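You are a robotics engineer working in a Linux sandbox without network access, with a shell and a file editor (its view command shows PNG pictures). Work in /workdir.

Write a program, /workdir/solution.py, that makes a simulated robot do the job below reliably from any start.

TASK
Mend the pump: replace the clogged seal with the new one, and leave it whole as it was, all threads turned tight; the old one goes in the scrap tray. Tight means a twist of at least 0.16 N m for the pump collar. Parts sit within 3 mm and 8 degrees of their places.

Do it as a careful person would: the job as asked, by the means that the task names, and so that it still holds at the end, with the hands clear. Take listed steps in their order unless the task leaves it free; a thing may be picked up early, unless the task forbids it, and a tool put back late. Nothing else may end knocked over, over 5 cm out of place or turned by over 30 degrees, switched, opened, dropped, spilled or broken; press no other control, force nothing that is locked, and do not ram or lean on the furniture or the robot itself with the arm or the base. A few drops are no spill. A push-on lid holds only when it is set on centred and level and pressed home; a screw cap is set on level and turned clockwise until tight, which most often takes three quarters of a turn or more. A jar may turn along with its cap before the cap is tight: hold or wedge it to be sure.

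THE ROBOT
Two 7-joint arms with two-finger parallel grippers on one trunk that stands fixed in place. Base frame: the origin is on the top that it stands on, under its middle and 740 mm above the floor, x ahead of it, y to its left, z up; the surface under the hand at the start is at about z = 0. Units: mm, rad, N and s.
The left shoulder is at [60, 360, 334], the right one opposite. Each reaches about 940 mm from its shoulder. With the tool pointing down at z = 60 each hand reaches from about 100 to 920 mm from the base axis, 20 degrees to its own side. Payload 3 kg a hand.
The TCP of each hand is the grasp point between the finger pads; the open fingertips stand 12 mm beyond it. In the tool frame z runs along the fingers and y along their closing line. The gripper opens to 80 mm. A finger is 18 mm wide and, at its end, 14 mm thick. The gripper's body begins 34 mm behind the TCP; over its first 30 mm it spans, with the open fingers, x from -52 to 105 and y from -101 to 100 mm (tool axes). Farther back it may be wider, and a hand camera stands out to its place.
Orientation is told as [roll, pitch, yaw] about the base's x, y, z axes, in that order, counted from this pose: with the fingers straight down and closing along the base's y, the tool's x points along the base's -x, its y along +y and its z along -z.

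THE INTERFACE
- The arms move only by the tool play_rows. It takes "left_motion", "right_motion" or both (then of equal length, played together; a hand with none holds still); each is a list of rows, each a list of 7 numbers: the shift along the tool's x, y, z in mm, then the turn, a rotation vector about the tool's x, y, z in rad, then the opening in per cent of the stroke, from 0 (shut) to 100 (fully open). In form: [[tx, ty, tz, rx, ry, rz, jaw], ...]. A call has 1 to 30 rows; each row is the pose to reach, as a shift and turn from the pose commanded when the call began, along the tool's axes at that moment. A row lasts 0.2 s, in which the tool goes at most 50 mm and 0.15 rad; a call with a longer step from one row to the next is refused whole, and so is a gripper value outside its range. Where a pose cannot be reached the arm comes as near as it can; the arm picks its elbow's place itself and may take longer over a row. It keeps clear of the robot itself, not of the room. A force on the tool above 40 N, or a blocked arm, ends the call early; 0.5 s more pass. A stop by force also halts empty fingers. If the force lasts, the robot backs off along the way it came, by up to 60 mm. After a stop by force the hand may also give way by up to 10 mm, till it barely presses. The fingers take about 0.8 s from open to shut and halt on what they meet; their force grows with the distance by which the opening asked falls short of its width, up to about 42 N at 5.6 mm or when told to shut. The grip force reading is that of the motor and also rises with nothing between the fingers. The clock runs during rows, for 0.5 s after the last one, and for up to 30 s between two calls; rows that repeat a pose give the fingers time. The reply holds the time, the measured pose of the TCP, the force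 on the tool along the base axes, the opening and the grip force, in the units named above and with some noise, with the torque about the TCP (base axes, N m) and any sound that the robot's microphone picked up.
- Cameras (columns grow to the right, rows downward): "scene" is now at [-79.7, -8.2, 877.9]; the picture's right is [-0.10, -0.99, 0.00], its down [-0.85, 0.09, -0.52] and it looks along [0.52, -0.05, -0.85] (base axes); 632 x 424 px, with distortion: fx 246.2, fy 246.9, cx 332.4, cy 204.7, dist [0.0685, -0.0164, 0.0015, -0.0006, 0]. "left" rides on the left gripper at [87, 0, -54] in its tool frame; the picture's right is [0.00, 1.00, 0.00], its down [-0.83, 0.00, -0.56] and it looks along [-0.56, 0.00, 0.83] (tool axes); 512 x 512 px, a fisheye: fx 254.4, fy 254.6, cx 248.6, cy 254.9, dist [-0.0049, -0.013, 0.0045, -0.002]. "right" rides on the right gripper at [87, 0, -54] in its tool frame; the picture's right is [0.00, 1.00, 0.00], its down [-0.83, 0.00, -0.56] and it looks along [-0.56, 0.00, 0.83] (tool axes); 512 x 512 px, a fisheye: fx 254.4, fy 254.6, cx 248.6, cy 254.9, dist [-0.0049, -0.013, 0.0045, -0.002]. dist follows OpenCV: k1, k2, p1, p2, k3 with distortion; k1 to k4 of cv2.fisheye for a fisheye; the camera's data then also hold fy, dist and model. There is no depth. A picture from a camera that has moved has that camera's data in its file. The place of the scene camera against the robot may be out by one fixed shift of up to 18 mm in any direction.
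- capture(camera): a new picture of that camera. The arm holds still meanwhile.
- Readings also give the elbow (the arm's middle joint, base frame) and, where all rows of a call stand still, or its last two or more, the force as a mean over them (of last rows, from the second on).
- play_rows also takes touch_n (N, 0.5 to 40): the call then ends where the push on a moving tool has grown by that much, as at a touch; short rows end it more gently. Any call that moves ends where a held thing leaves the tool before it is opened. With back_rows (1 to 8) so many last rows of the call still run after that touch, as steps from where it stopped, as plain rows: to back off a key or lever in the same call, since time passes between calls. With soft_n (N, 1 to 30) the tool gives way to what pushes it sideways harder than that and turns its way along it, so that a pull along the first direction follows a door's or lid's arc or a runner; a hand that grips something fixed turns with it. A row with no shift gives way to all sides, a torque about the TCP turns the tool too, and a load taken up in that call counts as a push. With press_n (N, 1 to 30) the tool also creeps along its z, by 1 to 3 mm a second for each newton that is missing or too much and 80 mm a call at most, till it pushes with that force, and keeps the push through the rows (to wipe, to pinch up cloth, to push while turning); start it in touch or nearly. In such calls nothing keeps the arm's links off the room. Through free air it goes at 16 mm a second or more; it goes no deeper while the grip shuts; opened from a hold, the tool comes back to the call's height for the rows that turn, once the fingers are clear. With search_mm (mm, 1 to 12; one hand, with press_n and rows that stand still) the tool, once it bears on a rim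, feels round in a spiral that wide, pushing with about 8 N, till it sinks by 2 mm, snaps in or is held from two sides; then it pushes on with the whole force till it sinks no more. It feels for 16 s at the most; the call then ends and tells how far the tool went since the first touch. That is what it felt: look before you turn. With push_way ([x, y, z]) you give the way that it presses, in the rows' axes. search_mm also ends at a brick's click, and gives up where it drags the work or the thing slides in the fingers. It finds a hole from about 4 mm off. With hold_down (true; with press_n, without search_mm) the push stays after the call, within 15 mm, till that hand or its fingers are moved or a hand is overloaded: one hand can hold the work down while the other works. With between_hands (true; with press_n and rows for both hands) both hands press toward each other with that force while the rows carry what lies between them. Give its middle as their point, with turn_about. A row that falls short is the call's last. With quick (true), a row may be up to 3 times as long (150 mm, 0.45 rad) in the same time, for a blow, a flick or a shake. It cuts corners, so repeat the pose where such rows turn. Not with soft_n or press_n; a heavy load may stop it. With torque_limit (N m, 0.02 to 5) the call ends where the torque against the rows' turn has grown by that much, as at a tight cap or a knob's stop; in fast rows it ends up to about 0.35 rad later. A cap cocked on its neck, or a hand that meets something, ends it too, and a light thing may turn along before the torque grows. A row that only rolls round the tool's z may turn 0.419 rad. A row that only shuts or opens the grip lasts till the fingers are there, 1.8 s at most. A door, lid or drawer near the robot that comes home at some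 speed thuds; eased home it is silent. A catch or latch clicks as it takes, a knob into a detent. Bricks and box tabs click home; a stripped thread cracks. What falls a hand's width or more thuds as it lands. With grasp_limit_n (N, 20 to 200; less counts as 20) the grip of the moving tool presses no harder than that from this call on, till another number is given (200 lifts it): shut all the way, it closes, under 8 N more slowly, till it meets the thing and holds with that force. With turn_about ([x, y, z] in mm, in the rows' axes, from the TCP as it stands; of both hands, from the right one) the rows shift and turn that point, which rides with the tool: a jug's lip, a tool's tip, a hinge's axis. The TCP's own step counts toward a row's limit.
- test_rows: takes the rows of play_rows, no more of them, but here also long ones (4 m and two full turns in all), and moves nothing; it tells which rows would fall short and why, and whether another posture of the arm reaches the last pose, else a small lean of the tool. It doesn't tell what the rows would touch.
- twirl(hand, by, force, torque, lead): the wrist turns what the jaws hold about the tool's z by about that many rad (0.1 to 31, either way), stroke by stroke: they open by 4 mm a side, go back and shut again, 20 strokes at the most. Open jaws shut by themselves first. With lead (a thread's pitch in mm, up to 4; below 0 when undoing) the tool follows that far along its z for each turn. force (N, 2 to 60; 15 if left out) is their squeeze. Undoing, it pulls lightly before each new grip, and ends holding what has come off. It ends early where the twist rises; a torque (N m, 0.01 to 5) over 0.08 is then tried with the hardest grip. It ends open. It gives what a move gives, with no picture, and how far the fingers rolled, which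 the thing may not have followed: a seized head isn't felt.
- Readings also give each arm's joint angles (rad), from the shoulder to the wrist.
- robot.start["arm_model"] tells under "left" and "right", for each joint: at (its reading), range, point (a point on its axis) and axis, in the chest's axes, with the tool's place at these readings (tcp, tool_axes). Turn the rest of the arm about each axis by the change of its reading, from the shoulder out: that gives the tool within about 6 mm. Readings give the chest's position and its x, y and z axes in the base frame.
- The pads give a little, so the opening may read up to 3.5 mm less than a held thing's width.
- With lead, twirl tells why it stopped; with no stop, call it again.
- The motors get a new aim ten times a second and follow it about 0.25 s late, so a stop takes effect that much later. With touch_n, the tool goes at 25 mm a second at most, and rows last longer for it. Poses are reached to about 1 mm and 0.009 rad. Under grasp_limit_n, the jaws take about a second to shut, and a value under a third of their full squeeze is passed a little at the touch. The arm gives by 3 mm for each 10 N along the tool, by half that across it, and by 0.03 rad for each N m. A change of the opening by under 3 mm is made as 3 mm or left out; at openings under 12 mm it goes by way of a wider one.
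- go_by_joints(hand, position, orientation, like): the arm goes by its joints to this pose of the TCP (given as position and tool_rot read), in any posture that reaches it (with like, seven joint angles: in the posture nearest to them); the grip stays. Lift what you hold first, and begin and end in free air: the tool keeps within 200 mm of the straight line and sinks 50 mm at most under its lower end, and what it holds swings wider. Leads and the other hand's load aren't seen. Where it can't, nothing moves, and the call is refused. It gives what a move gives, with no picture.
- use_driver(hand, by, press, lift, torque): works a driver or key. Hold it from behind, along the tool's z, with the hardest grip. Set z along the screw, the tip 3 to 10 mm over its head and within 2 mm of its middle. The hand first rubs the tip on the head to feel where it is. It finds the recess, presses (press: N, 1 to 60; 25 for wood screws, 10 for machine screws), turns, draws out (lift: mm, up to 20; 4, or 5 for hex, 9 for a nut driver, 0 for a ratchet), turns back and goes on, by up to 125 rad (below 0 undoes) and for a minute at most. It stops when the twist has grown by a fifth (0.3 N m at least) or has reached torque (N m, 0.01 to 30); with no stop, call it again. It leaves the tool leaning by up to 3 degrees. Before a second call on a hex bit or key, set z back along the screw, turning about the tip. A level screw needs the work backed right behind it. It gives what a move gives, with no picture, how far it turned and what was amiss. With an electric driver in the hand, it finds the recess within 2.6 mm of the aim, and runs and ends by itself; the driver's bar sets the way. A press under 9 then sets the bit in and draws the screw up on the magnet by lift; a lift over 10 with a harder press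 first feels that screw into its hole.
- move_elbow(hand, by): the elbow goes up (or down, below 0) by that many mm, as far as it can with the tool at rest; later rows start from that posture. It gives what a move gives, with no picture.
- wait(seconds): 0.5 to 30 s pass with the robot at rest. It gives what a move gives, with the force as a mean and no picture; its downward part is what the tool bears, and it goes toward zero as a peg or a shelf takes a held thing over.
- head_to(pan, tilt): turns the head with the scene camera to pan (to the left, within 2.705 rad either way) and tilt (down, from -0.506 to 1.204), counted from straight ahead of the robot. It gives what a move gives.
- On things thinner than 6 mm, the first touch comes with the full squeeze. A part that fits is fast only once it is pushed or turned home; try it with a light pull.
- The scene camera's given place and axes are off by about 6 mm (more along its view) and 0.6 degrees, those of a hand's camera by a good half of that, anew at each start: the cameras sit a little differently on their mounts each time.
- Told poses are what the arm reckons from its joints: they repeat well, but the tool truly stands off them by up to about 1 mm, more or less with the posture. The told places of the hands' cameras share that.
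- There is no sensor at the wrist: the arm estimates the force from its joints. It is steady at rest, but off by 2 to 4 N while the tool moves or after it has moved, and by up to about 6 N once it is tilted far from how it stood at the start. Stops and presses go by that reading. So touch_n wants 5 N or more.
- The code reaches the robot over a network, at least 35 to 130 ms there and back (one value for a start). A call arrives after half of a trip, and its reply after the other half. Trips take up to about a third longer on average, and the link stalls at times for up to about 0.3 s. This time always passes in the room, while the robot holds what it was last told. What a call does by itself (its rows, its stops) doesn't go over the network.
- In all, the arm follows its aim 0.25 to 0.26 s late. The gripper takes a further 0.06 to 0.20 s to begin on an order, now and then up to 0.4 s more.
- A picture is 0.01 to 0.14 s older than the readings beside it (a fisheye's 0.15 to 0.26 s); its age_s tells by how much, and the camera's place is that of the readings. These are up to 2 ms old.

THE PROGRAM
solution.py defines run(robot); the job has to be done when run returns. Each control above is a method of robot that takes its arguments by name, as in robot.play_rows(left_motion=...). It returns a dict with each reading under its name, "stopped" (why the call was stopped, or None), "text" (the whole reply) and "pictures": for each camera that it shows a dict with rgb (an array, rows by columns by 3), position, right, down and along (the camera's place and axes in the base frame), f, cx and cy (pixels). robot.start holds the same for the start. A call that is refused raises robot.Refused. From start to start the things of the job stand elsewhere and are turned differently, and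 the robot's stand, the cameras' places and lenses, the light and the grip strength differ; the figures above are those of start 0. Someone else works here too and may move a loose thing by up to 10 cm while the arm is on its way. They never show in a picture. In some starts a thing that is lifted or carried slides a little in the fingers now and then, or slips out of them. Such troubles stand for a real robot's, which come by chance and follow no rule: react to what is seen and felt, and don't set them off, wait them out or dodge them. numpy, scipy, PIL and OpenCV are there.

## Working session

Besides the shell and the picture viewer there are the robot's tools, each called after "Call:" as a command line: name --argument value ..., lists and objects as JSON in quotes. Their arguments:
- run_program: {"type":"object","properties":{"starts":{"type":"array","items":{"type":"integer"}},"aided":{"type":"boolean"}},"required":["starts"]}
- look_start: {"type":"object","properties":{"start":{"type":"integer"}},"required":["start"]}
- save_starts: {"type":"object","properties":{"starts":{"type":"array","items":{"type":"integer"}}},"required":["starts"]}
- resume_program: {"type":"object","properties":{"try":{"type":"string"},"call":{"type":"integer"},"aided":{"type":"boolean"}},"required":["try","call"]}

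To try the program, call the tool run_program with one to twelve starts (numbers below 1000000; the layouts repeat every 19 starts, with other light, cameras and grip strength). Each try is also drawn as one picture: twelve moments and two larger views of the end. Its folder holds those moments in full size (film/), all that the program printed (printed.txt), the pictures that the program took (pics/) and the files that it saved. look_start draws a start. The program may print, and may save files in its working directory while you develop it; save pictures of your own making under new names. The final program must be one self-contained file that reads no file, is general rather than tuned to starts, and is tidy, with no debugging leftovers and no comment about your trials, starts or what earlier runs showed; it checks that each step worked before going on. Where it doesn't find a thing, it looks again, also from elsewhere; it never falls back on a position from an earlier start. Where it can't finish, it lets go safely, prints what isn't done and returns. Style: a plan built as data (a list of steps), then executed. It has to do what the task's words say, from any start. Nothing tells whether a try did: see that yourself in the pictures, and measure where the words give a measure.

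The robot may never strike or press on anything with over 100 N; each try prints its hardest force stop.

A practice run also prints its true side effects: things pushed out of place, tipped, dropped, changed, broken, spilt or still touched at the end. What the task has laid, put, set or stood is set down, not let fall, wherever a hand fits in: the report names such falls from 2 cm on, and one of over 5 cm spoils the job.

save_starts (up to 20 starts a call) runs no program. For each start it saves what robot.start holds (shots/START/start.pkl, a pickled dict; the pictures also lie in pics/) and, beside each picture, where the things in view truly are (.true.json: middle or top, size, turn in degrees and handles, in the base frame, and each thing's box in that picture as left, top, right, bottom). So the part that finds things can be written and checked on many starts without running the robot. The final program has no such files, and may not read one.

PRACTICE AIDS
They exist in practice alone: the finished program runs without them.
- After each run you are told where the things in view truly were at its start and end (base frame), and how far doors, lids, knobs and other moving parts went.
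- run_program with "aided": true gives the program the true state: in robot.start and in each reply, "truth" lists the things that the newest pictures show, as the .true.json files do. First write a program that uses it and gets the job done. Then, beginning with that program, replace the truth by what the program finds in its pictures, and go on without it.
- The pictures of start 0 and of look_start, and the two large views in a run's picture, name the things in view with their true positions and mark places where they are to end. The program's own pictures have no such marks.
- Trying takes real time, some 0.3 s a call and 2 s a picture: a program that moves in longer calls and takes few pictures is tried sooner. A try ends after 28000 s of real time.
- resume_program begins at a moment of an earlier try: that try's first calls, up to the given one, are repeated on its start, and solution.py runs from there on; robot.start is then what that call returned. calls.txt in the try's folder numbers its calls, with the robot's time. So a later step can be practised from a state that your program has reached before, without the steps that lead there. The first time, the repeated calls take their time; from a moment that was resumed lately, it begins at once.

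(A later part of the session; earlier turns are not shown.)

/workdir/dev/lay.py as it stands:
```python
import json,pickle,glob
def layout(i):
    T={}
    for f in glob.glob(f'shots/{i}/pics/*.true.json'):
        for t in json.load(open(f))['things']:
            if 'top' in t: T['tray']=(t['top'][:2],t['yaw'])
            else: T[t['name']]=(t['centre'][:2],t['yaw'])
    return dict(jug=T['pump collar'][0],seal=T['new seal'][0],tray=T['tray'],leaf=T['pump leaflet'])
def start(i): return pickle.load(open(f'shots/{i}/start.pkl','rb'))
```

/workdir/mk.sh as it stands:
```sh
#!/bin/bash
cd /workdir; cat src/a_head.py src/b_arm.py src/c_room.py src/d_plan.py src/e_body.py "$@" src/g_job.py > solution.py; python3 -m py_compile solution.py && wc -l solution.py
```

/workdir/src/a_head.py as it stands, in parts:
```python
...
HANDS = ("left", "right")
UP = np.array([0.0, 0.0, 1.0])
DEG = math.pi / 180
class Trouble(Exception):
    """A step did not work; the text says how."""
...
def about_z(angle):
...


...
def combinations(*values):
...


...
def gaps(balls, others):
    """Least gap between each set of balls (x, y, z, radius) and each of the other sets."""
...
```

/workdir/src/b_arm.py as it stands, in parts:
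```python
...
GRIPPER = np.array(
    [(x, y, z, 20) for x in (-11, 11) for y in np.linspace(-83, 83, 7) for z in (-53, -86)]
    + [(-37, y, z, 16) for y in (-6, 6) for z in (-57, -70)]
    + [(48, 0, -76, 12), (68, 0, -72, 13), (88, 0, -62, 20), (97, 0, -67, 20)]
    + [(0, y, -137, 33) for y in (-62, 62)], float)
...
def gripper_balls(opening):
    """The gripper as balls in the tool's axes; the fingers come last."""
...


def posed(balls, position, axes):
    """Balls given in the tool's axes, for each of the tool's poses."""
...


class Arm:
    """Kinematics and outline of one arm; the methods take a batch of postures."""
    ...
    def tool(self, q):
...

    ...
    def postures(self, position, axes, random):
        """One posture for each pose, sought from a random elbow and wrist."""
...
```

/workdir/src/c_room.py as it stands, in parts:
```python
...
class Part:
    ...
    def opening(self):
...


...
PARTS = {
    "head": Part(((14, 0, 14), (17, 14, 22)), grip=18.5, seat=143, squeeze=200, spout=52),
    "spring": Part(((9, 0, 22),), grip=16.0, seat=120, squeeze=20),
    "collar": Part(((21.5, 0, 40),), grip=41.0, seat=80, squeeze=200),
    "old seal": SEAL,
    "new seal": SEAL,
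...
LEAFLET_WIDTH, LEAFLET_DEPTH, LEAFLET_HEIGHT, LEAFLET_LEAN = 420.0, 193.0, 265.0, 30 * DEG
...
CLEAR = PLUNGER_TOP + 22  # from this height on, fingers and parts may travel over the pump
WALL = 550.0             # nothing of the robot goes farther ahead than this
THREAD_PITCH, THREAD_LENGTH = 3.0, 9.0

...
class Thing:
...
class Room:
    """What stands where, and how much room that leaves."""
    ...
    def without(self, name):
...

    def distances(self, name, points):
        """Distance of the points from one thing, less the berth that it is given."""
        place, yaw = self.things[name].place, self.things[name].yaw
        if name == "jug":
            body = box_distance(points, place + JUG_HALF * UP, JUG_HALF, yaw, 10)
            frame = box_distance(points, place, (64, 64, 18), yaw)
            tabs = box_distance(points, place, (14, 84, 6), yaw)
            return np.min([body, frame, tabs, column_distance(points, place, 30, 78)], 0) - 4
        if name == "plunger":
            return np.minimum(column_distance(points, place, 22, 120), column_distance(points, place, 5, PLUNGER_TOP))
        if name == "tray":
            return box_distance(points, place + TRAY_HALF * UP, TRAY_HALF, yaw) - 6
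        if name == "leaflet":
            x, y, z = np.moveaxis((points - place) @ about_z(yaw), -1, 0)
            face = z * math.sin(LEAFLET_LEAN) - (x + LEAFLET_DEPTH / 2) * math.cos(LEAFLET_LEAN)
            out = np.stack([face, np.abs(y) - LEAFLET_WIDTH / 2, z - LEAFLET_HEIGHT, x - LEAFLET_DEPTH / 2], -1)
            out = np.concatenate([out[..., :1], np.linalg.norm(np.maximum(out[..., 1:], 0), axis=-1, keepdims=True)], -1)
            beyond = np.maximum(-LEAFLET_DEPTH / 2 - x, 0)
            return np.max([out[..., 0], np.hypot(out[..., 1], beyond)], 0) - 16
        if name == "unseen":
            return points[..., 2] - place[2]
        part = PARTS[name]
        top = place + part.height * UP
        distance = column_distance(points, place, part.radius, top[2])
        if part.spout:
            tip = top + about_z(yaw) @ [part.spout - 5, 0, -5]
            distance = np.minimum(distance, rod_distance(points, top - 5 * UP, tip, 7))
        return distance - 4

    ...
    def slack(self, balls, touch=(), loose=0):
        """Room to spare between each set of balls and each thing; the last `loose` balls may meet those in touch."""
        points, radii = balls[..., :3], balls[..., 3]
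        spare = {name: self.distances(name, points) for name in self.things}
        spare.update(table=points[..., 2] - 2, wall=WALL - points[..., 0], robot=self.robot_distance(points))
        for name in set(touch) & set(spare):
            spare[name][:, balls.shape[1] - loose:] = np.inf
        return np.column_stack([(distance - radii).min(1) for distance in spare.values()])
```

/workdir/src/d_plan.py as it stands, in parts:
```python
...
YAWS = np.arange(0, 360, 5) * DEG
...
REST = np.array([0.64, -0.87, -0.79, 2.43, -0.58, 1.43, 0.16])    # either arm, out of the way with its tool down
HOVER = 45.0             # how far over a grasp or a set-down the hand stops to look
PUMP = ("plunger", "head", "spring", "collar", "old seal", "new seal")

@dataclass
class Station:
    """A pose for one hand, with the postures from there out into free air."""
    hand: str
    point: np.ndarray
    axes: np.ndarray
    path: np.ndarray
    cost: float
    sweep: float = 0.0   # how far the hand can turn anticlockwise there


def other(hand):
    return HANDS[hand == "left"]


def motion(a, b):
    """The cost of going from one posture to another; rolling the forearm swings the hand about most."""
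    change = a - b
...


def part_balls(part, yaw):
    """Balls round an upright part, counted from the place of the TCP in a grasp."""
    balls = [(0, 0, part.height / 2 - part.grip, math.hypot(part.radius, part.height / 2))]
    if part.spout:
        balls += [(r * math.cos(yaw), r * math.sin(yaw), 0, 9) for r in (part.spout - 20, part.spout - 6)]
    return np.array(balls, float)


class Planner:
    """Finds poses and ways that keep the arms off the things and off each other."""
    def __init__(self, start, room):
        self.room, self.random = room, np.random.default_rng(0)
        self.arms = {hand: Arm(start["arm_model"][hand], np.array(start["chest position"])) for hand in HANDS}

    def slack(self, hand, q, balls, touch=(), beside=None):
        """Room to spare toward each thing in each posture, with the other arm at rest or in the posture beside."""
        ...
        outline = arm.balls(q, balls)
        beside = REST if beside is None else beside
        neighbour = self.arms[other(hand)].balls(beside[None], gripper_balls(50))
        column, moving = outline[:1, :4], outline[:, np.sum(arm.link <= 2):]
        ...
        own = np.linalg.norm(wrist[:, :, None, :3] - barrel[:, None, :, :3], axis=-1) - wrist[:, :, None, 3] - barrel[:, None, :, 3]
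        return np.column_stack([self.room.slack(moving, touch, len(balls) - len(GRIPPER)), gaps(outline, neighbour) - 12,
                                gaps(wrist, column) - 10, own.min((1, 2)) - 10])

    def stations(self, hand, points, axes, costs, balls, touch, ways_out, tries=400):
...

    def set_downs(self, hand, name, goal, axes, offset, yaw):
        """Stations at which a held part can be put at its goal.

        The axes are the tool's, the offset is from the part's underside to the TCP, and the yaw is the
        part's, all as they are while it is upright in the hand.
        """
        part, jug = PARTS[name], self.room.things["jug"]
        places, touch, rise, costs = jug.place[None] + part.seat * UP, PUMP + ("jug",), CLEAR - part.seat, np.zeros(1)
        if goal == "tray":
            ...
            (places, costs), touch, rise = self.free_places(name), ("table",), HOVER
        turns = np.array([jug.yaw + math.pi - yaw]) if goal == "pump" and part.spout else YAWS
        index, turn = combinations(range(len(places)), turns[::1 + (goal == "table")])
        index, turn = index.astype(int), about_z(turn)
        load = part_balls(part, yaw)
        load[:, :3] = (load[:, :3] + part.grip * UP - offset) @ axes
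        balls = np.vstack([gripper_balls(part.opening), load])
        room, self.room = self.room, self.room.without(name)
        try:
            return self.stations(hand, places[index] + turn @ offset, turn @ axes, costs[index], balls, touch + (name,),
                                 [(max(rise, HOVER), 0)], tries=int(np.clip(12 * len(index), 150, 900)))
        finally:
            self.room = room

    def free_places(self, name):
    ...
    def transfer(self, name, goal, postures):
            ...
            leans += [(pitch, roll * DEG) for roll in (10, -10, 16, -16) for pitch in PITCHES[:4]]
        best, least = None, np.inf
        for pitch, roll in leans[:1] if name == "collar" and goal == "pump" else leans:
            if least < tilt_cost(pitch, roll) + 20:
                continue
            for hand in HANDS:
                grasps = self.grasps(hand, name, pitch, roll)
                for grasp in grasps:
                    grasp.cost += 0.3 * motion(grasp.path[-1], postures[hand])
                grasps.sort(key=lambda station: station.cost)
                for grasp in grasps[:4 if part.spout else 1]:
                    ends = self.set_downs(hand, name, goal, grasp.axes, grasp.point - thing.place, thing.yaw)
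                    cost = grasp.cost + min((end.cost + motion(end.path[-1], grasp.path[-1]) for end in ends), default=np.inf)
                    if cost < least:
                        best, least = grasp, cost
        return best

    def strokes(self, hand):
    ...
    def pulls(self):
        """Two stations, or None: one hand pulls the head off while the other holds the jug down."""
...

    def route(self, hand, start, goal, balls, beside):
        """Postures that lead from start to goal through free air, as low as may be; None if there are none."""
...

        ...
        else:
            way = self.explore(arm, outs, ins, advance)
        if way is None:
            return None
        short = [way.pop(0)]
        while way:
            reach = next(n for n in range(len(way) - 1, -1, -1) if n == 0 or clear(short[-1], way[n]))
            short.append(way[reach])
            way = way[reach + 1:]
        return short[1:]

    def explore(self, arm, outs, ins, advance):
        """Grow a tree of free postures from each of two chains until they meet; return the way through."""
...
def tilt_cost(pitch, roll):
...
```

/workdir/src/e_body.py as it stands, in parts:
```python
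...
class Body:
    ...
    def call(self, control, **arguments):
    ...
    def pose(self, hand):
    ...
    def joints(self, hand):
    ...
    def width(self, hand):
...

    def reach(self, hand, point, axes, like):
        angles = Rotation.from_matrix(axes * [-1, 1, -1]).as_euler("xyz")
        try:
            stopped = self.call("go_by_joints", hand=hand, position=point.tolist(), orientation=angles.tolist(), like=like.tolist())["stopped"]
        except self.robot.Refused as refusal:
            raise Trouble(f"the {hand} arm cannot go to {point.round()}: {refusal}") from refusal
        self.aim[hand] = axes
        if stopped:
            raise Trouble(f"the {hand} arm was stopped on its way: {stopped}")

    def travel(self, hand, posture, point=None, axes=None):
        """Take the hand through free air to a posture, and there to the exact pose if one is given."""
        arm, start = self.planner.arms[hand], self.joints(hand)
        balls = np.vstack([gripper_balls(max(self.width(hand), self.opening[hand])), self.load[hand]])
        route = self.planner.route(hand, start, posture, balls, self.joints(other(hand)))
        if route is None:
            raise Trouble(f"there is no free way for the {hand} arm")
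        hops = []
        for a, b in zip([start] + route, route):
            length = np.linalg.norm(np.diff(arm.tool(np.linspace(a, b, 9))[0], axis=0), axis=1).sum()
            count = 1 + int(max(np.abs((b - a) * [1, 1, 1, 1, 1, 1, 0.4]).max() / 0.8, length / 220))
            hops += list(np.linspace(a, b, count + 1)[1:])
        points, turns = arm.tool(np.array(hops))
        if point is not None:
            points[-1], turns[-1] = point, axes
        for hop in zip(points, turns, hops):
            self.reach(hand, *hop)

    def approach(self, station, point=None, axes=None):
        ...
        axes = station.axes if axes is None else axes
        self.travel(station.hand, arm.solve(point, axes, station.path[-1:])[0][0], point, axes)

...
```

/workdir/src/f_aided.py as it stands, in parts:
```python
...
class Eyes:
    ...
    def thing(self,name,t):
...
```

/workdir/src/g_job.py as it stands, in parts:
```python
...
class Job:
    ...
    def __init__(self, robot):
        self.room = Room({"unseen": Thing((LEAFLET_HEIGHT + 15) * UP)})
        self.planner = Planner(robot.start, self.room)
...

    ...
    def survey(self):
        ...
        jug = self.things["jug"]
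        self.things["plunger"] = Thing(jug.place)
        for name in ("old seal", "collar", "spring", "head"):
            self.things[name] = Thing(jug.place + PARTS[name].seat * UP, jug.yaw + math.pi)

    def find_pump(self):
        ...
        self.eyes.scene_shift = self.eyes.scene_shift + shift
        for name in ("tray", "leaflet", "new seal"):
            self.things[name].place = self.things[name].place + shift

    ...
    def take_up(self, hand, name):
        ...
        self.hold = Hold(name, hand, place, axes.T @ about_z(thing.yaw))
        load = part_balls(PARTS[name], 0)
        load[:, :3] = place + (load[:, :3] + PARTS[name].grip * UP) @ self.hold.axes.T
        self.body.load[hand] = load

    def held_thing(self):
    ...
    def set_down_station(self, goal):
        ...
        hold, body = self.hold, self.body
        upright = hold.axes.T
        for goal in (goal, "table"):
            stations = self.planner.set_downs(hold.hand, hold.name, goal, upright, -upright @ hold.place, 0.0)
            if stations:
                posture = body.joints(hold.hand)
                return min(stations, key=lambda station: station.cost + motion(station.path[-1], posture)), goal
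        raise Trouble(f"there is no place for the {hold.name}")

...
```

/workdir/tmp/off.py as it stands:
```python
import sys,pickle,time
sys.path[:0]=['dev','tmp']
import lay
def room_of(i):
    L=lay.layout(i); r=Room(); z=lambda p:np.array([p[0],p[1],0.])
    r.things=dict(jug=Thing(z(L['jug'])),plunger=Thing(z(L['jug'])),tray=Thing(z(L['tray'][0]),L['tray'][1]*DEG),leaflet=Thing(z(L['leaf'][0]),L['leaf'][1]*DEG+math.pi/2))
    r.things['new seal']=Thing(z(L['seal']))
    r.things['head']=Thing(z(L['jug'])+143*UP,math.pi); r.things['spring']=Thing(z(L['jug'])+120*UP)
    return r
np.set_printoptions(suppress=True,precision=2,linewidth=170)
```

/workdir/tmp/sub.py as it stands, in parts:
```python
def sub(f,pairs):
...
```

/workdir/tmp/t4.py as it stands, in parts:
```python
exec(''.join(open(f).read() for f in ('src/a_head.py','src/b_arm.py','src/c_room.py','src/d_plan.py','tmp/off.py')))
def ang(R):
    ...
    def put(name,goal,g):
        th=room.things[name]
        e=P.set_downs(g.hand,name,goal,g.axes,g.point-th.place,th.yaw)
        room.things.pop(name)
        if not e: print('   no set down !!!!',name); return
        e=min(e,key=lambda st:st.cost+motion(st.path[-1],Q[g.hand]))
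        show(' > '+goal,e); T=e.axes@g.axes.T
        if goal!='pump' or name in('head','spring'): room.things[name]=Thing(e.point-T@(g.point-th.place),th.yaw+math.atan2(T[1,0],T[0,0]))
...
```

```bash
cd /workdir; export OMP_NUM_THREADS=1; cat tmp/sub.py; python3 - <<'E'
exec(open('tmp/sub.py').read())
sub('src/c_room.py',[
("WALL = 550.0             # nothing of the robot goes farther ahead than this\n","PANEL_BEHIND = 450.0     # the bench's back panel stands this far beyond the jug, which is bolted down\n"),
("""        if name == "unseen":
            return points[..., 2] - place[2]
""","""        if name == "panel":
            return place[0] - points[..., 0] - 15
        if name == "unseen":
            return points[..., 2] - place[2]
"""),
("wall=WALL - points[..., 0], ",""),
])
sub('src/d_plan.py',[
("""        self.arms = {hand: Arm(start["arm_model"][hand], np.array(start["chest position"])) for hand in HANDS}
""","""        self.arms = {hand: Arm(start["arm_model"][hand], np.array(start["chest position"])) for hand in HANDS}
        self.refused = {hand: np.empty((0, 7)) for hand in HANDS}
"""),
("""        return np.column_stack([self.room.slack(moving, touch, len(balls) - len(GRIPPER)), gaps(outline, neighbour) - 12,
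                                gaps(wrist, column) - 10, own.min((1, 2)) - 10])
""","""        point, axes = arm.tool(q)
        shunned = np.abs(q[:, None] - self.refused[hand]).max(2).min(1, initial=1)
        return np.column_stack([self.room.slack(moving, touch, len(balls) - len(GRIPPER)), gaps(outline, neighbour) - 12,
                                gaps(wrist, column) - 10, own.min((1, 2)) - 10, 100 * (shunned - 0.2),
                                CEILING - point[:, 2], point[:, 0] + 30, -100 * (axes[:, 2, 2] + 0.1)])
"""),
("HOVER = 45.0 ","CEILING = 560.0          # the hands stay under this\nHOVER = 45.0 "),
("""        best, least = None, np.inf
        for pitch, roll in leans[:1] if name == "collar" and goal == "pump" else leans:
            if least < tilt_cost(pitch, roll) + 20:
                continue
            for hand in HANDS:
                grasps = self.grasps(hand, name, pitch, roll)
                for grasp in grasps:
                    grasp.cost += 0.3 * motion(grasp.path[-1], postures[hand])
                grasps.sort(key=lambda station: station.cost)
                for grasp in grasps[:4 if part.spout else 1]:
                    ends = self.set_downs(hand, name, goal, grasp.axes, grasp.point - thing.place, thing.yaw)
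                    cost = grasp.cost + min((end.cost + motion(end.path[-1], grasp.path[-1]) for end in ends), default=np.inf)
                    if cost < least:
                        best, least = grasp, cost
        return best
""","""        best, least, empty = None, np.inf, gripper_balls(part.opening)
        for pitch, roll in leans[:1] if name == "collar" and goal == "pump" else leans:
            if least < tilt_cost(pitch, roll) + 20:
                continue
            for hand in HANDS:
                grasps = self.grasps(hand, name, pitch, roll)
                for grasp in grasps:
                    grasp.cost += 0.3 * motion(grasp.path[-1], postures[hand])
                grasps.sort(key=lambda station: station.cost)
                for grasp in grasps[:4 if part.spout else 1]:
                    hold = Hold(name, hand, grasp.axes.T @ (thing.place - grasp.point), grasp.axes.T @ about_z(thing.yaw))
                    end = self.set_down(hold, goal, grasp.path[-1], least - grasp.cost)
                    if end and self.route(hand, postures[hand], grasp.path[-1], empty):
                        best, least = grasp, grasp.cost + end.cost
        return best
"""),
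('''    def set_downs(self, hand, name, goal, axes, offset, yaw):
        """Stations at which a held part can be put at its goal.

        The axes are the tool's, the offset is from the part's underside to the TCP, and the yaw is the
        part's, all as they are while it is upright in the hand.
        """
        part, jug = PARTS[name], self.room.things["jug"]
''','''    def set_down(self, hold, goal, posture, limit=np.inf):
        """The cheapest station for putting a held part at its goal that can be reached from the posture, or None."""
        name, part, jug = hold.name, PARTS[hold.name], self.room.things["jug"]
'''),
("""        turns = np.array([jug.yaw + math.pi - yaw]) if goal == "pump" and part.spout else YAWS
        index, turn = combinations(range(len(places)), turns[::1 + (goal == "table")])
        index, turn = index.astype(int), about_z(turn)
        load = part_balls(part, yaw)
        load[:, :3] = (load[:, :3] + part.grip * UP - offset) @ axes
        balls = np.vstack([gripper_balls(part.opening), load])
        room, self.room = self.room, self.room.without(name)
        try:
            return self.stations(hand, places[index] + turn @ offset, turn @ axes, costs[index], balls, touch + (name,),
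                                 [(max(rise, HOVER), 0)], tries=int(np.clip(12 * len(index), 150, 900)))
        finally:
            self.room = room
""","""        yaws = [self.room.things["plunger"].yaw] if goal == "pump" and part.spout else YAWS[::1 + (goal == "table")]
        index, yaws = combinations(range(len(places)), yaws)
        index, axes = index.astype(int), about_z(yaws) @ hold.axes.T
        balls = np.vstack([gripper_balls(part.opening), hold.balls()])
        room, self.room = self.room, self.room.without(name)
        try:
            ends = self.stations(hold.hand, places[index] - axes @ hold.place, axes, costs[index], balls, touch,
                                 [(max(rise, HOVER), 0)], tries=int(np.clip(12 * len(index), 150, 900)))
            ends = [replace(end, cost=end.cost + motion(end.path[-1], posture)) for end in ends]
            return self.reachable([end for end in ends if end.cost < limit], posture, balls)
        finally:
            self.room = room

    def reachable(self, stations, posture, balls, beside=REST, tries=3):
        \"\"\"The cheapest of the stations to which there is a way from the posture, or None.\"\"\"
        tried = []
        for station in sorted(stations, key=lambda station: station.cost):
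            if len(tried) < tries and all(motion(station.path[-1], failed) > 8 for failed in tried):
                if self.route(station.hand, posture, station.path[-1], balls, beside):
                    return station
                tried.append(station.path[-1])
        return None
"""),
('''def part_balls(part, yaw):
    """Balls round an upright part, counted from the place of the TCP in a grasp."""
    balls = [(0, 0, part.height / 2 - part.grip, math.hypot(part.radius, part.height / 2))]
    if part.spout:
        balls += [(r * math.cos(yaw), r * math.sin(yaw), 0, 9) for r in (part.spout - 20, part.spout - 6)]
    return np.array(balls, float)


''',''),
('''def other(hand):''','''@dataclass
class Hold:
    """A part in a hand: where its underside is and how it is turned, in the tool's axes."""
    name: str
    hand: str
    place: np.ndarray
    axes: np.ndarray

    def balls(self):
        part = PARTS[self.name]
        balls = [(0, 0, part.height / 2, math.hypot(part.radius, part.height / 2))]
        if part.spout:
            balls += [(part.spout - back, 0, part.grip, 9) for back in (20, 6)]
        return posed(np.array(balls, float), self.place[None], self.axes[None])[0]


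def other(hand):'''),
("def slack(self, hand, q, balls, touch=(), beside=None):","def slack(self, hand, q, balls, touch=(), beside=REST):"),
("        beside = REST if beside is None else beside\n",""),
("def route(self, hand, start, goal, balls, beside):","def route(self, hand, start, goal, balls, beside=REST):"),
("""            way = self.explore(arm, outs, ins, advance)
        if way is None:
            return None
""","""            way = self.explore(arm, outs, ins, advance)
        if way is None and min(motion(start, REST), motion(goal, REST)) > 5:
            back = self.route(hand, start, REST, balls, beside)
            forth = back and self.route(hand, REST, goal, balls, beside)
            way = forth and [start, *back, *forth]
        if way is None:
            return None
"""),
])
sub('src/e_body.py',[
("""    def reach(self, hand, point, axes, like):
        angles = Rotation.from_matrix(axes * [-1, 1, -1]).as_euler("xyz")
        try:
            stopped = self.call("go_by_joints", hand=hand, position=point.tolist(), orientation=angles.tolist(), like=like.tolist())["stopped"]
        except self.robot.Refused as refusal:
            raise Trouble(f"the {hand} arm cannot go to {point.round()}: {refusal}") from refusal
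        self.aim[hand] = axes
        if stopped:
            raise Trouble(f"the {hand} arm was stopped on its way: {stopped}")
""","""    def hop(self, hand, posture, pose=None, splits=2):
        \"\"\"Go to a posture, if need be in shorter hops; tell whether the robot would do it.\"\"\"
        point, axes = pose or (value[0] for value in self.planner.arms[hand].tool(posture[None]))
        angles = Rotation.from_matrix(axes * [-1, 1, -1]).as_euler("xyz")
        try:
            stopped = self.call("go_by_joints", hand=hand, position=point.tolist(), orientation=angles.tolist(),
                                like=posture.tolist())["stopped"]
        except self.robot.Refused as e:
            print("   REFUSED", hand, splits, self.joints(hand).tolist(), posture.round(3).tolist(), self.pose(hand)[0], point.round(), e)
            if splits:
                return self.hop(hand, (self.joints(hand) + posture) / 2, None, splits - 1) and self.hop(hand, posture, pose, splits - 1)
            self.planner.refused[hand] = np.vstack([self.planner.refused[hand], posture])
            return False
        self.aim[hand] = axes
        if stopped:
            raise Trouble(f"the {hand} arm was stopped on its way: {stopped}")
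        return True
"""),
("""    def travel(self, hand, posture, point=None, axes=None):
        \"\"\"Take the hand through free air to a posture, and there to the exact pose if one is given.\"\"\"
        arm, start = self.planner.arms[hand], self.joints(hand)
        balls = np.vstack([gripper_balls(max(self.width(hand), self.opening[hand])), self.load[hand]])
        route = self.planner.route(hand, start, posture, balls, self.joints(other(hand)))
        if route is None:
            raise Trouble(f"there is no free way for the {hand} arm")
        hops = []
        for a, b in zip([start] + route, route):
            length = np.linalg.norm(np.diff(arm.tool(np.linspace(a, b, 9))[0], axis=0), axis=1).sum()
            count = 1 + int(max(np.abs((b - a) * [1, 1, 1, 1, 1, 1, 0.4]).max() / 0.8, length / 220))
            hops += list(np.linspace(a, b, count + 1)[1:])
        points, turns = arm.tool(np.array(hops))
        if point is not None:
            points[-1], turns[-1] = point, axes
        for hop in zip(points, turns, hops):
            self.reach(hand, *hop)
""","""    def travel(self, hand, posture, pose=None):
        \"\"\"Take the hand through free air to a posture, and there to the exact pose if one is given.\"\"\"
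        arm = self.planner.arms[hand]
        balls = np.vstack([gripper_balls(max(self.width(hand), self.opening[hand])), self.load[hand]])
        for _ in range(3):
            start, hops = self.joints(hand), []
            route = self.planner.route(hand, start, posture, balls, self.joints(other(hand))) or []
            for a, b in zip([start] + route, route):
                length = np.linalg.norm(np.diff(arm.tool(np.linspace(a, b, 9))[0], axis=0), axis=1).sum()
                count = 1 + int(max(np.abs((b - a) * [1, 1, 1, 1, 1, 1, 0.4]).max() / 0.8, length / 220))
                hops += list(np.linspace(a, b, count + 1)[1:])
            if hops and all(self.hop(hand, hop) for hop in hops[:-1]) and self.hop(hand, posture, pose):
                return
        raise Trouble(f"there is no free way for the {hand} arm")
"""),
("station.path[-1:])[0][0], point, axes)","station.path[-1:])[0][0], (point, axes))"),
])
sub('src/g_job.py',[
('''@dataclass
class Hold:
    """A part in a hand: where its underside is and how it is turned, in the tool's axes."""
    name: str
    hand: str
    place: np.ndarray
    axes: np.ndarray


''',''),
("""Room({"unseen": Thing((LEAFLET_HEIGHT + 15) * UP)})""","""Room({"unseen": Thing((LEAFLET_HEIGHT + 15) * UP), "panel": Thing(np.array([490.0, 0, 0]))})"""),
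("""        self.things["plunger"] = Thing(jug.place)
""","""        self.things["plunger"] = Thing(jug.place, jug.yaw + math.pi)
        self.things["panel"] = Thing(jug.place + [PANEL_BEHIND, 0, 0])
"""),
("""for name in ("tray", "leaflet", "new seal"):
            self.things[name].place""","""for name in ("tray", "leaflet", "new seal", "panel"):
            self.things[name].place"""),
("""        load = part_balls(PARTS[name], 0)
        load[:, :3] = place + (load[:, :3] + PARTS[name].grip * UP) @ self.hold.axes.T
        self.body.load[hand] = load
""","""        self.body.load[hand] = self.hold.balls()
"""),
("""        upright = hold.axes.T
        for goal in (goal, "table"):
            stations = self.planner.set_downs(hold.hand, hold.name, goal, upright, -upright @ hold.place, 0.0)
            if stations:
                posture = body.joints(hold.hand)
                return min(stations, key=lambda station: station.cost + motion(station.path[-1], posture)), goal
""","""        for goal in (goal, goal, "table"):
            station = self.planner.set_down(hold, goal, body.joints(hold.hand))
            if station:
                return station, goal
"""),
])
sub('tmp/off.py',[("plunger=Thing(z(L['jug'])),","plunger=Thing(z(L['jug']),math.pi),panel=Thing(z(L['jug'])+[450,0,0]),")])
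sub('tmp/t4.py',[
("beside=None","beside=REST"),
("""        e=P.set_downs(g.hand,name,goal,g.axes,g.point-th.place,th.yaw)
""","""        hold=Hold(name,g.hand,g.axes.T@(th.place-g.point),g.axes.T@about_z(th.yaw))
        e=P.set_down(hold,goal,Q[g.hand])
"""),
("        e=min(e,key=lambda st:st.cost+motion(st.path[-1],Q[g.hand]))\n",""),
])
E
(python3 tmp/t4.py 0 1 2 3 4 5 6 7 8 9 > tmp/o1.txt 2>&1 &  python3 tmp/t4.py 10 11 12 13 14 15 16 17 18 > tmp/o2.txt 2>&1; wait); grep -h "!!!\|layout\|via\|no pull\|Error" tmp/o1.txt tmp/o2.txt; grep -A17 "layout [67] " tmp/o1.txt
```

```text
def sub(f,pairs):
    s=open(f).read()
    for a,b in pairs:
        assert s.count(a)==1,(f,a,s.count(a)); s=s.replace(a,b)
    open(f,'w').write(s)
Still running in the background as job /tmp/bash_jobs.1000/28a4aea2dba6 (pid 3877).
```

```bash
cd /workdir; cat /tmp/bash_jobs.1000/28a4aea2dba6/stdout | tail -62 | cut -c1-170; grep -h " > pump" tmp/o1.txt tmp/o2.txt | awk '{print $NF}' | awk 'NR%4==0' | xargs
```

```text
    open(f,'w').write(s)
layout 0 [120. 100.   0.]
layout 1 [170.  50.   0.]
layout 2 [170. 100.   0.]
layout 3 [170. 150.   0.]
layout 4 [ 70. 150.   0.]
no pull
layout 5 [170. 150.   0.]
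layout 6 [120. 200.   0.]
layout 7 [120. 100.   0.]
no pull
layout 8 [170.  50.   0.]
layout 9 [120. 100.   0.]
   via table
   NO TRANSFER !!!! new seal
   NO TRANSFER !!!! new seal
layout 10 [170. -50.   0.]
layout 11 [120. 100.   0.]
layout 12 [170.  50.   0.]
layout 13 [170. 150.   0.]
layout 14 [120. 100.   0.]
layout 15 [170. 100.   0.]
layout 16 [170. 150.   0.]
   via table
layout 17 [120. 100.   0.]
layout 18 [170. 150.   0.]
layout 6 [120. 200.   0.]
  pull           right [120. 200. 162.] [170. -30.   0.] c13 [0.66 0.42 0.72 2.15 0.38 0.74 1.22] sw 0.0 route 2 9s
  hold           left  [ 79. 161.  84.] [ 40. -58. -45.] c13 [ 1.43  0.32  0.59  2.78 -0.88  1.38  0.92] sw 0.0 route 3 11s
   > table       right [ 315. -180.   19.] [180. -30.   0.] c40 [ 0.54  0.33 -0.01  2.63  0.42  0.68  0.14] sw 0.0 route 3 12s
  spring         right [120. 200. 136.] [-80.   0.   0.] c5 [ 1.45  0.34  0.01  2.17 -0.01  0.63 -0.28] sw 0.0 route 3 18s
   > table       right [ 390. -120.   16.] [-100.    0.    0.] c43 [ 0.57  0.39  0.04  2.64 -0.12  0.11 -0.68] sw 0.0 route 3 20s
  strokes        right [120. 200. 121.] [-90.   0.   0.] c54 [ 1.46  0.37  0.    2.17 -0.    0.6  -0.11] sw 1.5 route 3 20s
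   > table       right [ 450. -195.   41.] [-170.    0.    0.] c46 [ 0.44  0.32 -0.03  2.62  0.05  0.2   0.19] sw 0.0 route 2 21s
  old seal       right [120. 200. 121.] [ 85. -30.   0.] c37 [ 1.48  0.37 -0.06  2.46 -0.25 -0.22 -2.95] sw 0.0 route 5 24s
   > tray        right [ 150. -120.   24.] [-90. -30.   0.] c23 [ 1.34  0.25 -0.07  2.79 -0.23  0.62 -0.08] sw 0.0 route 2 25s
  new seal       right [140. -11.  20.] [-35.   0.   0.] c14 [ 1.3   0.32  0.01  2.8  -0.13  0.03 -1.09] sw 0.0 route 2 26s
   > pump        right [120. 200. 121.] [-30.   0.   0.] c22 [ 1.28  0.38  0.19  2.17 -0.12  0.6  -1.07] sw 0.0 route 2 26s
  collar         right [ 450. -195.   41.] [-145.    0.    0.] c5 [ 0.39  0.32  0.01  2.62 -0.02  0.2  -0.2 ] sw 0.0 route 4 28s
   > pump        right [120. 200. 121.] [-90.   0.   0.] c24 [ 1.47  0.37 -0.    2.17  0.    0.6  -0.11] sw 0.0 route 3 28s
  spring         right [ 390. -120.   16.] [-80.   0.   0.] c6 [ 0.63  0.39 -0.    2.64  0.01  0.11 -1.12] sw 0.0 route 3 29s
   > pump        right [120. 200. 136.] [-20.   0.   0.] c11 [ 1.48  0.34 -0.01  2.17  0.01  0.63 -1.33] sw 0.0 route 4 30s
  head           right [ 315. -180.   19.] [-20.   0.   0.] c15 [ 0.71  0.3   0.09  2.87  0.76 -0.04 -2.76] sw 0.0 route 6 38s
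   > pump        right [120. 200. 162.] [-30.   0.   0.] c17 [ 1.83  0.31 -0.36  2.17  0.17  0.69 -1.27] sw 0.0 route 4 39s
layout 7 [120. 100.   0.]
no pull
layout 8 [170.  50.   0.]
  pull           right [170.  50. 162.] [-140.    0.    0.] c0 [ 1.35 -0.05 -0.05  2.65 -0.    0.55  0.61] sw 0.0 route 1 8s
  hold           left  [210.  89.  85.] [60. 45. 25.] c9 [-0.45  0.27  1.11  2.81  0.99  0.74 -2.16] sw 0.0 route 1 8s
   > table       right [240. 240.  19.] [-120.    0.    0.] c32 [ 1.15  0.74  0.13  1.88 -0.17  0.54  0.34] sw 0.0 route 1 8s
  spring         right [170.  50. 136.] [-130.    0.    0.] c3 [ 1.25  0.02  0.06  2.65 -0.    0.47  0.44] sw 0.0 route 1 12s
   > table       right [315. -75.  16.] [-170.    0.    0.] c31 [ 0.83  0.36  0.    2.72 -0.03  0.06  0.69] sw 0.0 route 2 13s
  strokes        right [170.  50. 121.] [-135.    0.    0.] c27 [ 1.31  0.07 -0.01  2.65  0.    0.42  0.52] sw 4.0 route 1 14s
   > table       right [300.   0.  41.] [135.   0.   0.] c31 [ 0.92  0.34  0.05  2.59 -0.07  0.22  1.82] sw 0.0 route 1 15s
  old seal       left  [170.  50. 121.] [110. -15.   0.] c27 [ 1.43 -0.08 -0.2   2.77 -0.02  0.7   0.02] sw 0.0 route 1 17s
   > tray        left  [ 200. -270.   24.] [160. -15.   0.] c24 [1.11 0.83 0.22 1.66 0.06 0.82 0.88] sw 0.0 route 1 17s
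  new seal       left  [236. -75.  20.] [ 85. -15.   0.] c16 [ 1.25  0.49 -0.04  2.29 -0.17  0.6  -0.3 ] sw 0.0 route 1 18s
   > pump        left  [170.  50. 121.] [ 75. -15.   0.] c20 [ 1.2  -0.09  0.07  2.8  -0.21  0.67 -0.38] sw 0.0 route 1 18s
  collar         right [300.   0.  41.] [-155.    0.    0.] c9 [ 0.89  0.34  0.07  2.59 -0.11  0.22  0.63] sw 0.0 route 1 19s
   > pump        right [170.  50. 121.] [-135.    0.    0.] c18 [ 1.47  0.07 -0.16  2.65  0.03  0.42  0.51] sw 0.0 route 1 19s
  spring         right [315. -75.  16.] [-175.    0.    0.] c4 [ 0.83  0.36  0.    2.72 -0.02  0.06  0.77] sw 0.0 route 1 20s
   > pump        right [170.  50. 136.] [-150.    0.    0.] c7 [ 1.37  0.02 -0.06  2.65  0.    0.47  0.78] sw 0.0 route 1 20s
23s 32s 31s 42s 18s 39s 20s 20s 19s 26s 26s 26s 23s 20s 19s 19s
```

```bash
cd /workdir; export OMP_NUM_THREADS=1; grep -A17 "layout 9 " tmp/o1.txt | cut -c1-170; cat > tmp/p1.py <<'E'
exec(''.join(open(f).read() for f in ('src/a_head.py','src/b_arm.py','src/c_room.py','src/d_plan.py','tmp/off.py')))
def ang(R): return np.round(Rotation.from_matrix(R*[1,-1,-1]).as_euler('yxz')[[2,0,1]]/DEG)
for i in map(int,sys.argv[1:]):
    s=lay.start(i); room=room_of(i); P=Planner(s,room)
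    st=P.stations; rt=P.route
    def spy(hand,*a,**k):
        r=st(hand,*a,**k); print('  stations',hand,len(r)); return r
    def spy2(hand,a,b,balls,beside=REST):
        t=time.time(); r=rt(hand,a,b,balls,beside); p,R=P.arms[hand].tool(np.array([b,beside])); print('  route',hand,b,p[0].round(),ang(R[0]),beside,r and len(r),'%.0fs'%(time.time()-t)); print('     ',P.slack(hand,np.array([a,b]),balls,beside=beside).round().astype(int).tolist()); return r
    P.stations=spy; P.route=spy2
    print(i,list(room.things)); P.pulls()
E
python3 tmp/p1.py 4 > tmp/o1.txt & python3 tmp/p1.py 7 > tmp/o2.txt; wait; cat tmp/o1.txt tmp/o2.txt
```

```text
layout 9 [120. 100.   0.]
  pull           right [120. 100. 162.] [170.   0.   0.] c0 [ 1.43  0.05  0.01  2.52 -0.    0.58  1.62] sw 0.0 route 1 7s
  hold           left  [160.  62.  85.] [-20.  45. -25.] c8 [ 0.38  0.24  0.52  2.65  0.71  0.98 -3.37] sw 0.0 route 3 7s
   > table       right [ 405. -225.   18.] [130.   0.   0.] c41 [ 0.4   0.34 -0.01  2.76  0.07  0.05  1.19] sw 0.0 route 2 8s
  spring         right [120. 100. 136.] [-155.    0.    0.] c4 [ 1.02  0.12  0.41  2.52 -0.1   0.51  1.08] sw 0.0 route 3 14s
   > table       right [210. 225.  16.] [-175.    0.    0.] c44 [ 1.54  0.71 -0.21  1.96  0.29  0.5   1.04] sw 0.0 route 1 15s
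  strokes        right [120. 100. 121.] [-150.    0.    0.] c27 [ 1.45  0.15 -0.    2.52  0.    0.47  0.92] sw 4.0 route 1 15s
   > table       right [ 420. -345.   41.] [90.  0.  0.] c49 [ 0.16  0.24 -0.07  2.81  0.17  0.1   1.49] sw 0.0 route 2 16s
  old seal       right [120. 100. 121.] [-170.    0.    0.] c15 [ 1.44  0.15  0.    2.52 -0.    0.47  1.27] sw 0.0 route 3 16s
   > tray        right [197. -54.  24.] [140.   0.   0.] c12 [ 1.15  0.28 -0.    2.87 -0.02 -0.    1.86] sw 0.0 route 1 17s
   via table
   NO TRANSFER !!!! new seal
   NO TRANSFER !!!! new seal
  collar         right [ 420. -345.   41.] [80.  0.  0.] c2 [ 0.03  0.23  0.01  2.81 -0.02  0.1   1.8 ] sw 0.0 route 3 533s
   > pump        right [120. 100. 121.] [165.   0.   0.] c23 [ 1.46  0.15 -0.01  2.52  0.    0.47  1.7 ] sw 0.0 route 3 534s
  spring         right [210. 225.  16.] [-160.    0.    0.] c10 [ 1.35  0.69 -0.02  1.97  0.03  0.48  0.95] sw 0.0 route 1 534s
   > pump        right [120. 100. 136.] [-145.    0.    0.] c8 [ 1.07  0.12  0.36  2.52 -0.09  0.51  0.89] sw 0.0 route 1 535s
  head           right [ 405. -225.   18.] [180.   0.   0.] c5 [ 0.38  0.34 -0.    2.76  0.01  0.05  0.37] sw 0.0 route 2 536s
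4 ['jug', 'plunger', 'panel', 'tray', 'leaflet', 'new seal', 'head', 'spring']
  stations left 44
  stations right 311
  stations right 311
  stations left 414
  route left [ 2.12  0.09  0.36  2.8  -0.57  1.42 -0.99] [ -8. 185. 133.] [-20. -58.  45.] [ 1.58  0.07 -0.06  2.42  0.45  0.57  1.67] None 7s
      [[493, 492, 41, 699, 109, 613, 471, 491, 377, 389, 35, 251, 168, 80, 169, 441, 90], [49, 52, 429, 251, 202, 195, 33, 61, 66, 58, 30, 61, 90, 80, 427, 22, 27]]
  route left [ 1.91  0.13  0.5   2.75 -0.77  1.43  0.71] [ -8. 134. 133.] [ 20. -58. -45.] [0.35 0.22 1.15 2.39 0.1  0.62 1.66] None 6s
      [[493, 492, 41, 699, 109, 613, 471, 491, 377, 389, 36, 251, 168, 80, 169, 441, 90], [49, 47, 420, 252, 201, 178, 21, 54, 66, 23, 31, 89, 83, 80, 427, 22, 27]]
  route left [ 2.01 -0.1   0.44  2.93 -0.83  1.21 -2.48] [ -4. 141. 138.] [-160.   45.   45.] [ 1.55  0.1  -0.05  2.36  0.42  0.7  -1.79] None 7s
      [[493, 492, 41, 699, 109, 613, 471, 491, 377, 389, 30, 251, 168, 80, 169, 441, 90], [52, 44, 398, 251, 201, 183, 13, 49, 79, 39, 21, 81, 28, 80, 422, 26, 40]]
  route left [ 2.59  0.11 -0.14  2.77 -0.58  1.4  -1.04] [ -8. 166. 133.] [-20. -58.  45.] [ 1.52  0.06 -0.02  2.45  0.96  0.55  1.29] None 7s
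      [[493, 492, 41, 699, 109, 613, 471, 491, 377, 389, 38, 251, 168, 80, 169, 441, 90], [49, 47, 439, 236, 202, 188, 21, 54, 66, 39, 31, 76, 106, 80, 427, 22, 27]]
  route left [ 2.04  0.02  0.31  2.79 -0.62  1.34  0.29] [ -6. 147. 138.] [ 20. -58. -25.] [ 0.92  0.1   0.59  2.4   0.34  0.62 -1.57] None 7s
      [[493, 492, 41, 699, 109, 613, 471, 491, 377, 389, 43, 251, 168, 80, 169, 441, 90], [54, 44, 404, 233, 202, 184, 13, 49, 98, 15, 24, 100, 94, 80, 422, 24, 38]]
  route left [ 1.47  0.03  0.84  2.77 -0.51  1.36 -1.13] [ -4. 159. 138.] [-20. -45.  45.] [0.81 0.21 0.61 2.26 0.5  0.91 0.98] None 6s
      [[493, 492, 41, 699, 109, 613, 471, 491, 377, 389, 30, 251, 168, 80, 169, 441, 90], [52, 44, 395, 221, 201, 179, 12, 49, 79, 27, 36, 85, 76, 80, 422, 26, 40]]
  route left [ 1.47  0.04  0.83  2.76 -0.68  1.34  0.73] [ -5. 128. 138.] [ 40. -45. -45.] [0.81 0.21 0.61 2.26 0.5  0.91 0.98] None 7s
      [[493, 492, 41, 699, 109, 613, 471, 491, 377, 389, 30, 251, 168, 80, 169, 441, 90], [53, 47, 395, 245, 202, 177, 19, 52, 79, 17, 36, 94, 68, 80, 422, 25, 40]]
  route left [ 2.58  0.12 -0.16  2.76 -0.72  1.37  0.66] [ -8. 134. 133.] [ 20. -58. -45.] [ 1.57  0.07 -0.09  2.43  0.93  0.61  1.23] None 7s
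      [[493, 492, 41, 699, 109, 613, 471, 491, 377, 389, 41, 251, 168, 80, 169, 441, 90], [49, 47, 439, 252, 201, 178, 21, 54, 66, 23, 30, 89, 113, 80, 427, 22, 27]]
7 ['jug', 'plunger', 'panel', 'tray', 'leaflet', 'new seal', 'head', 'spring']
  stations left 195
  stations right 595
  stations right 707
  stations left 345
  route right [ 1.39  0.08 -0.38  2.83  2.03  1.1  -0.62] [157.  26. 133.] [140. -58. -45.] [ 0.38 -0.6   0.77  2.89  0.85  1.27  0.39] None 7s
      [[618, 633, 91, 530, 278, 591, 613, 630, 377, 389, 256, 251, 168, 80, 169, 441, 90], [49, 49, 235, 40, 23, 56, 48, 56, 66, 42, 4, 151, 137, 80, 427, 187, 27]]
```

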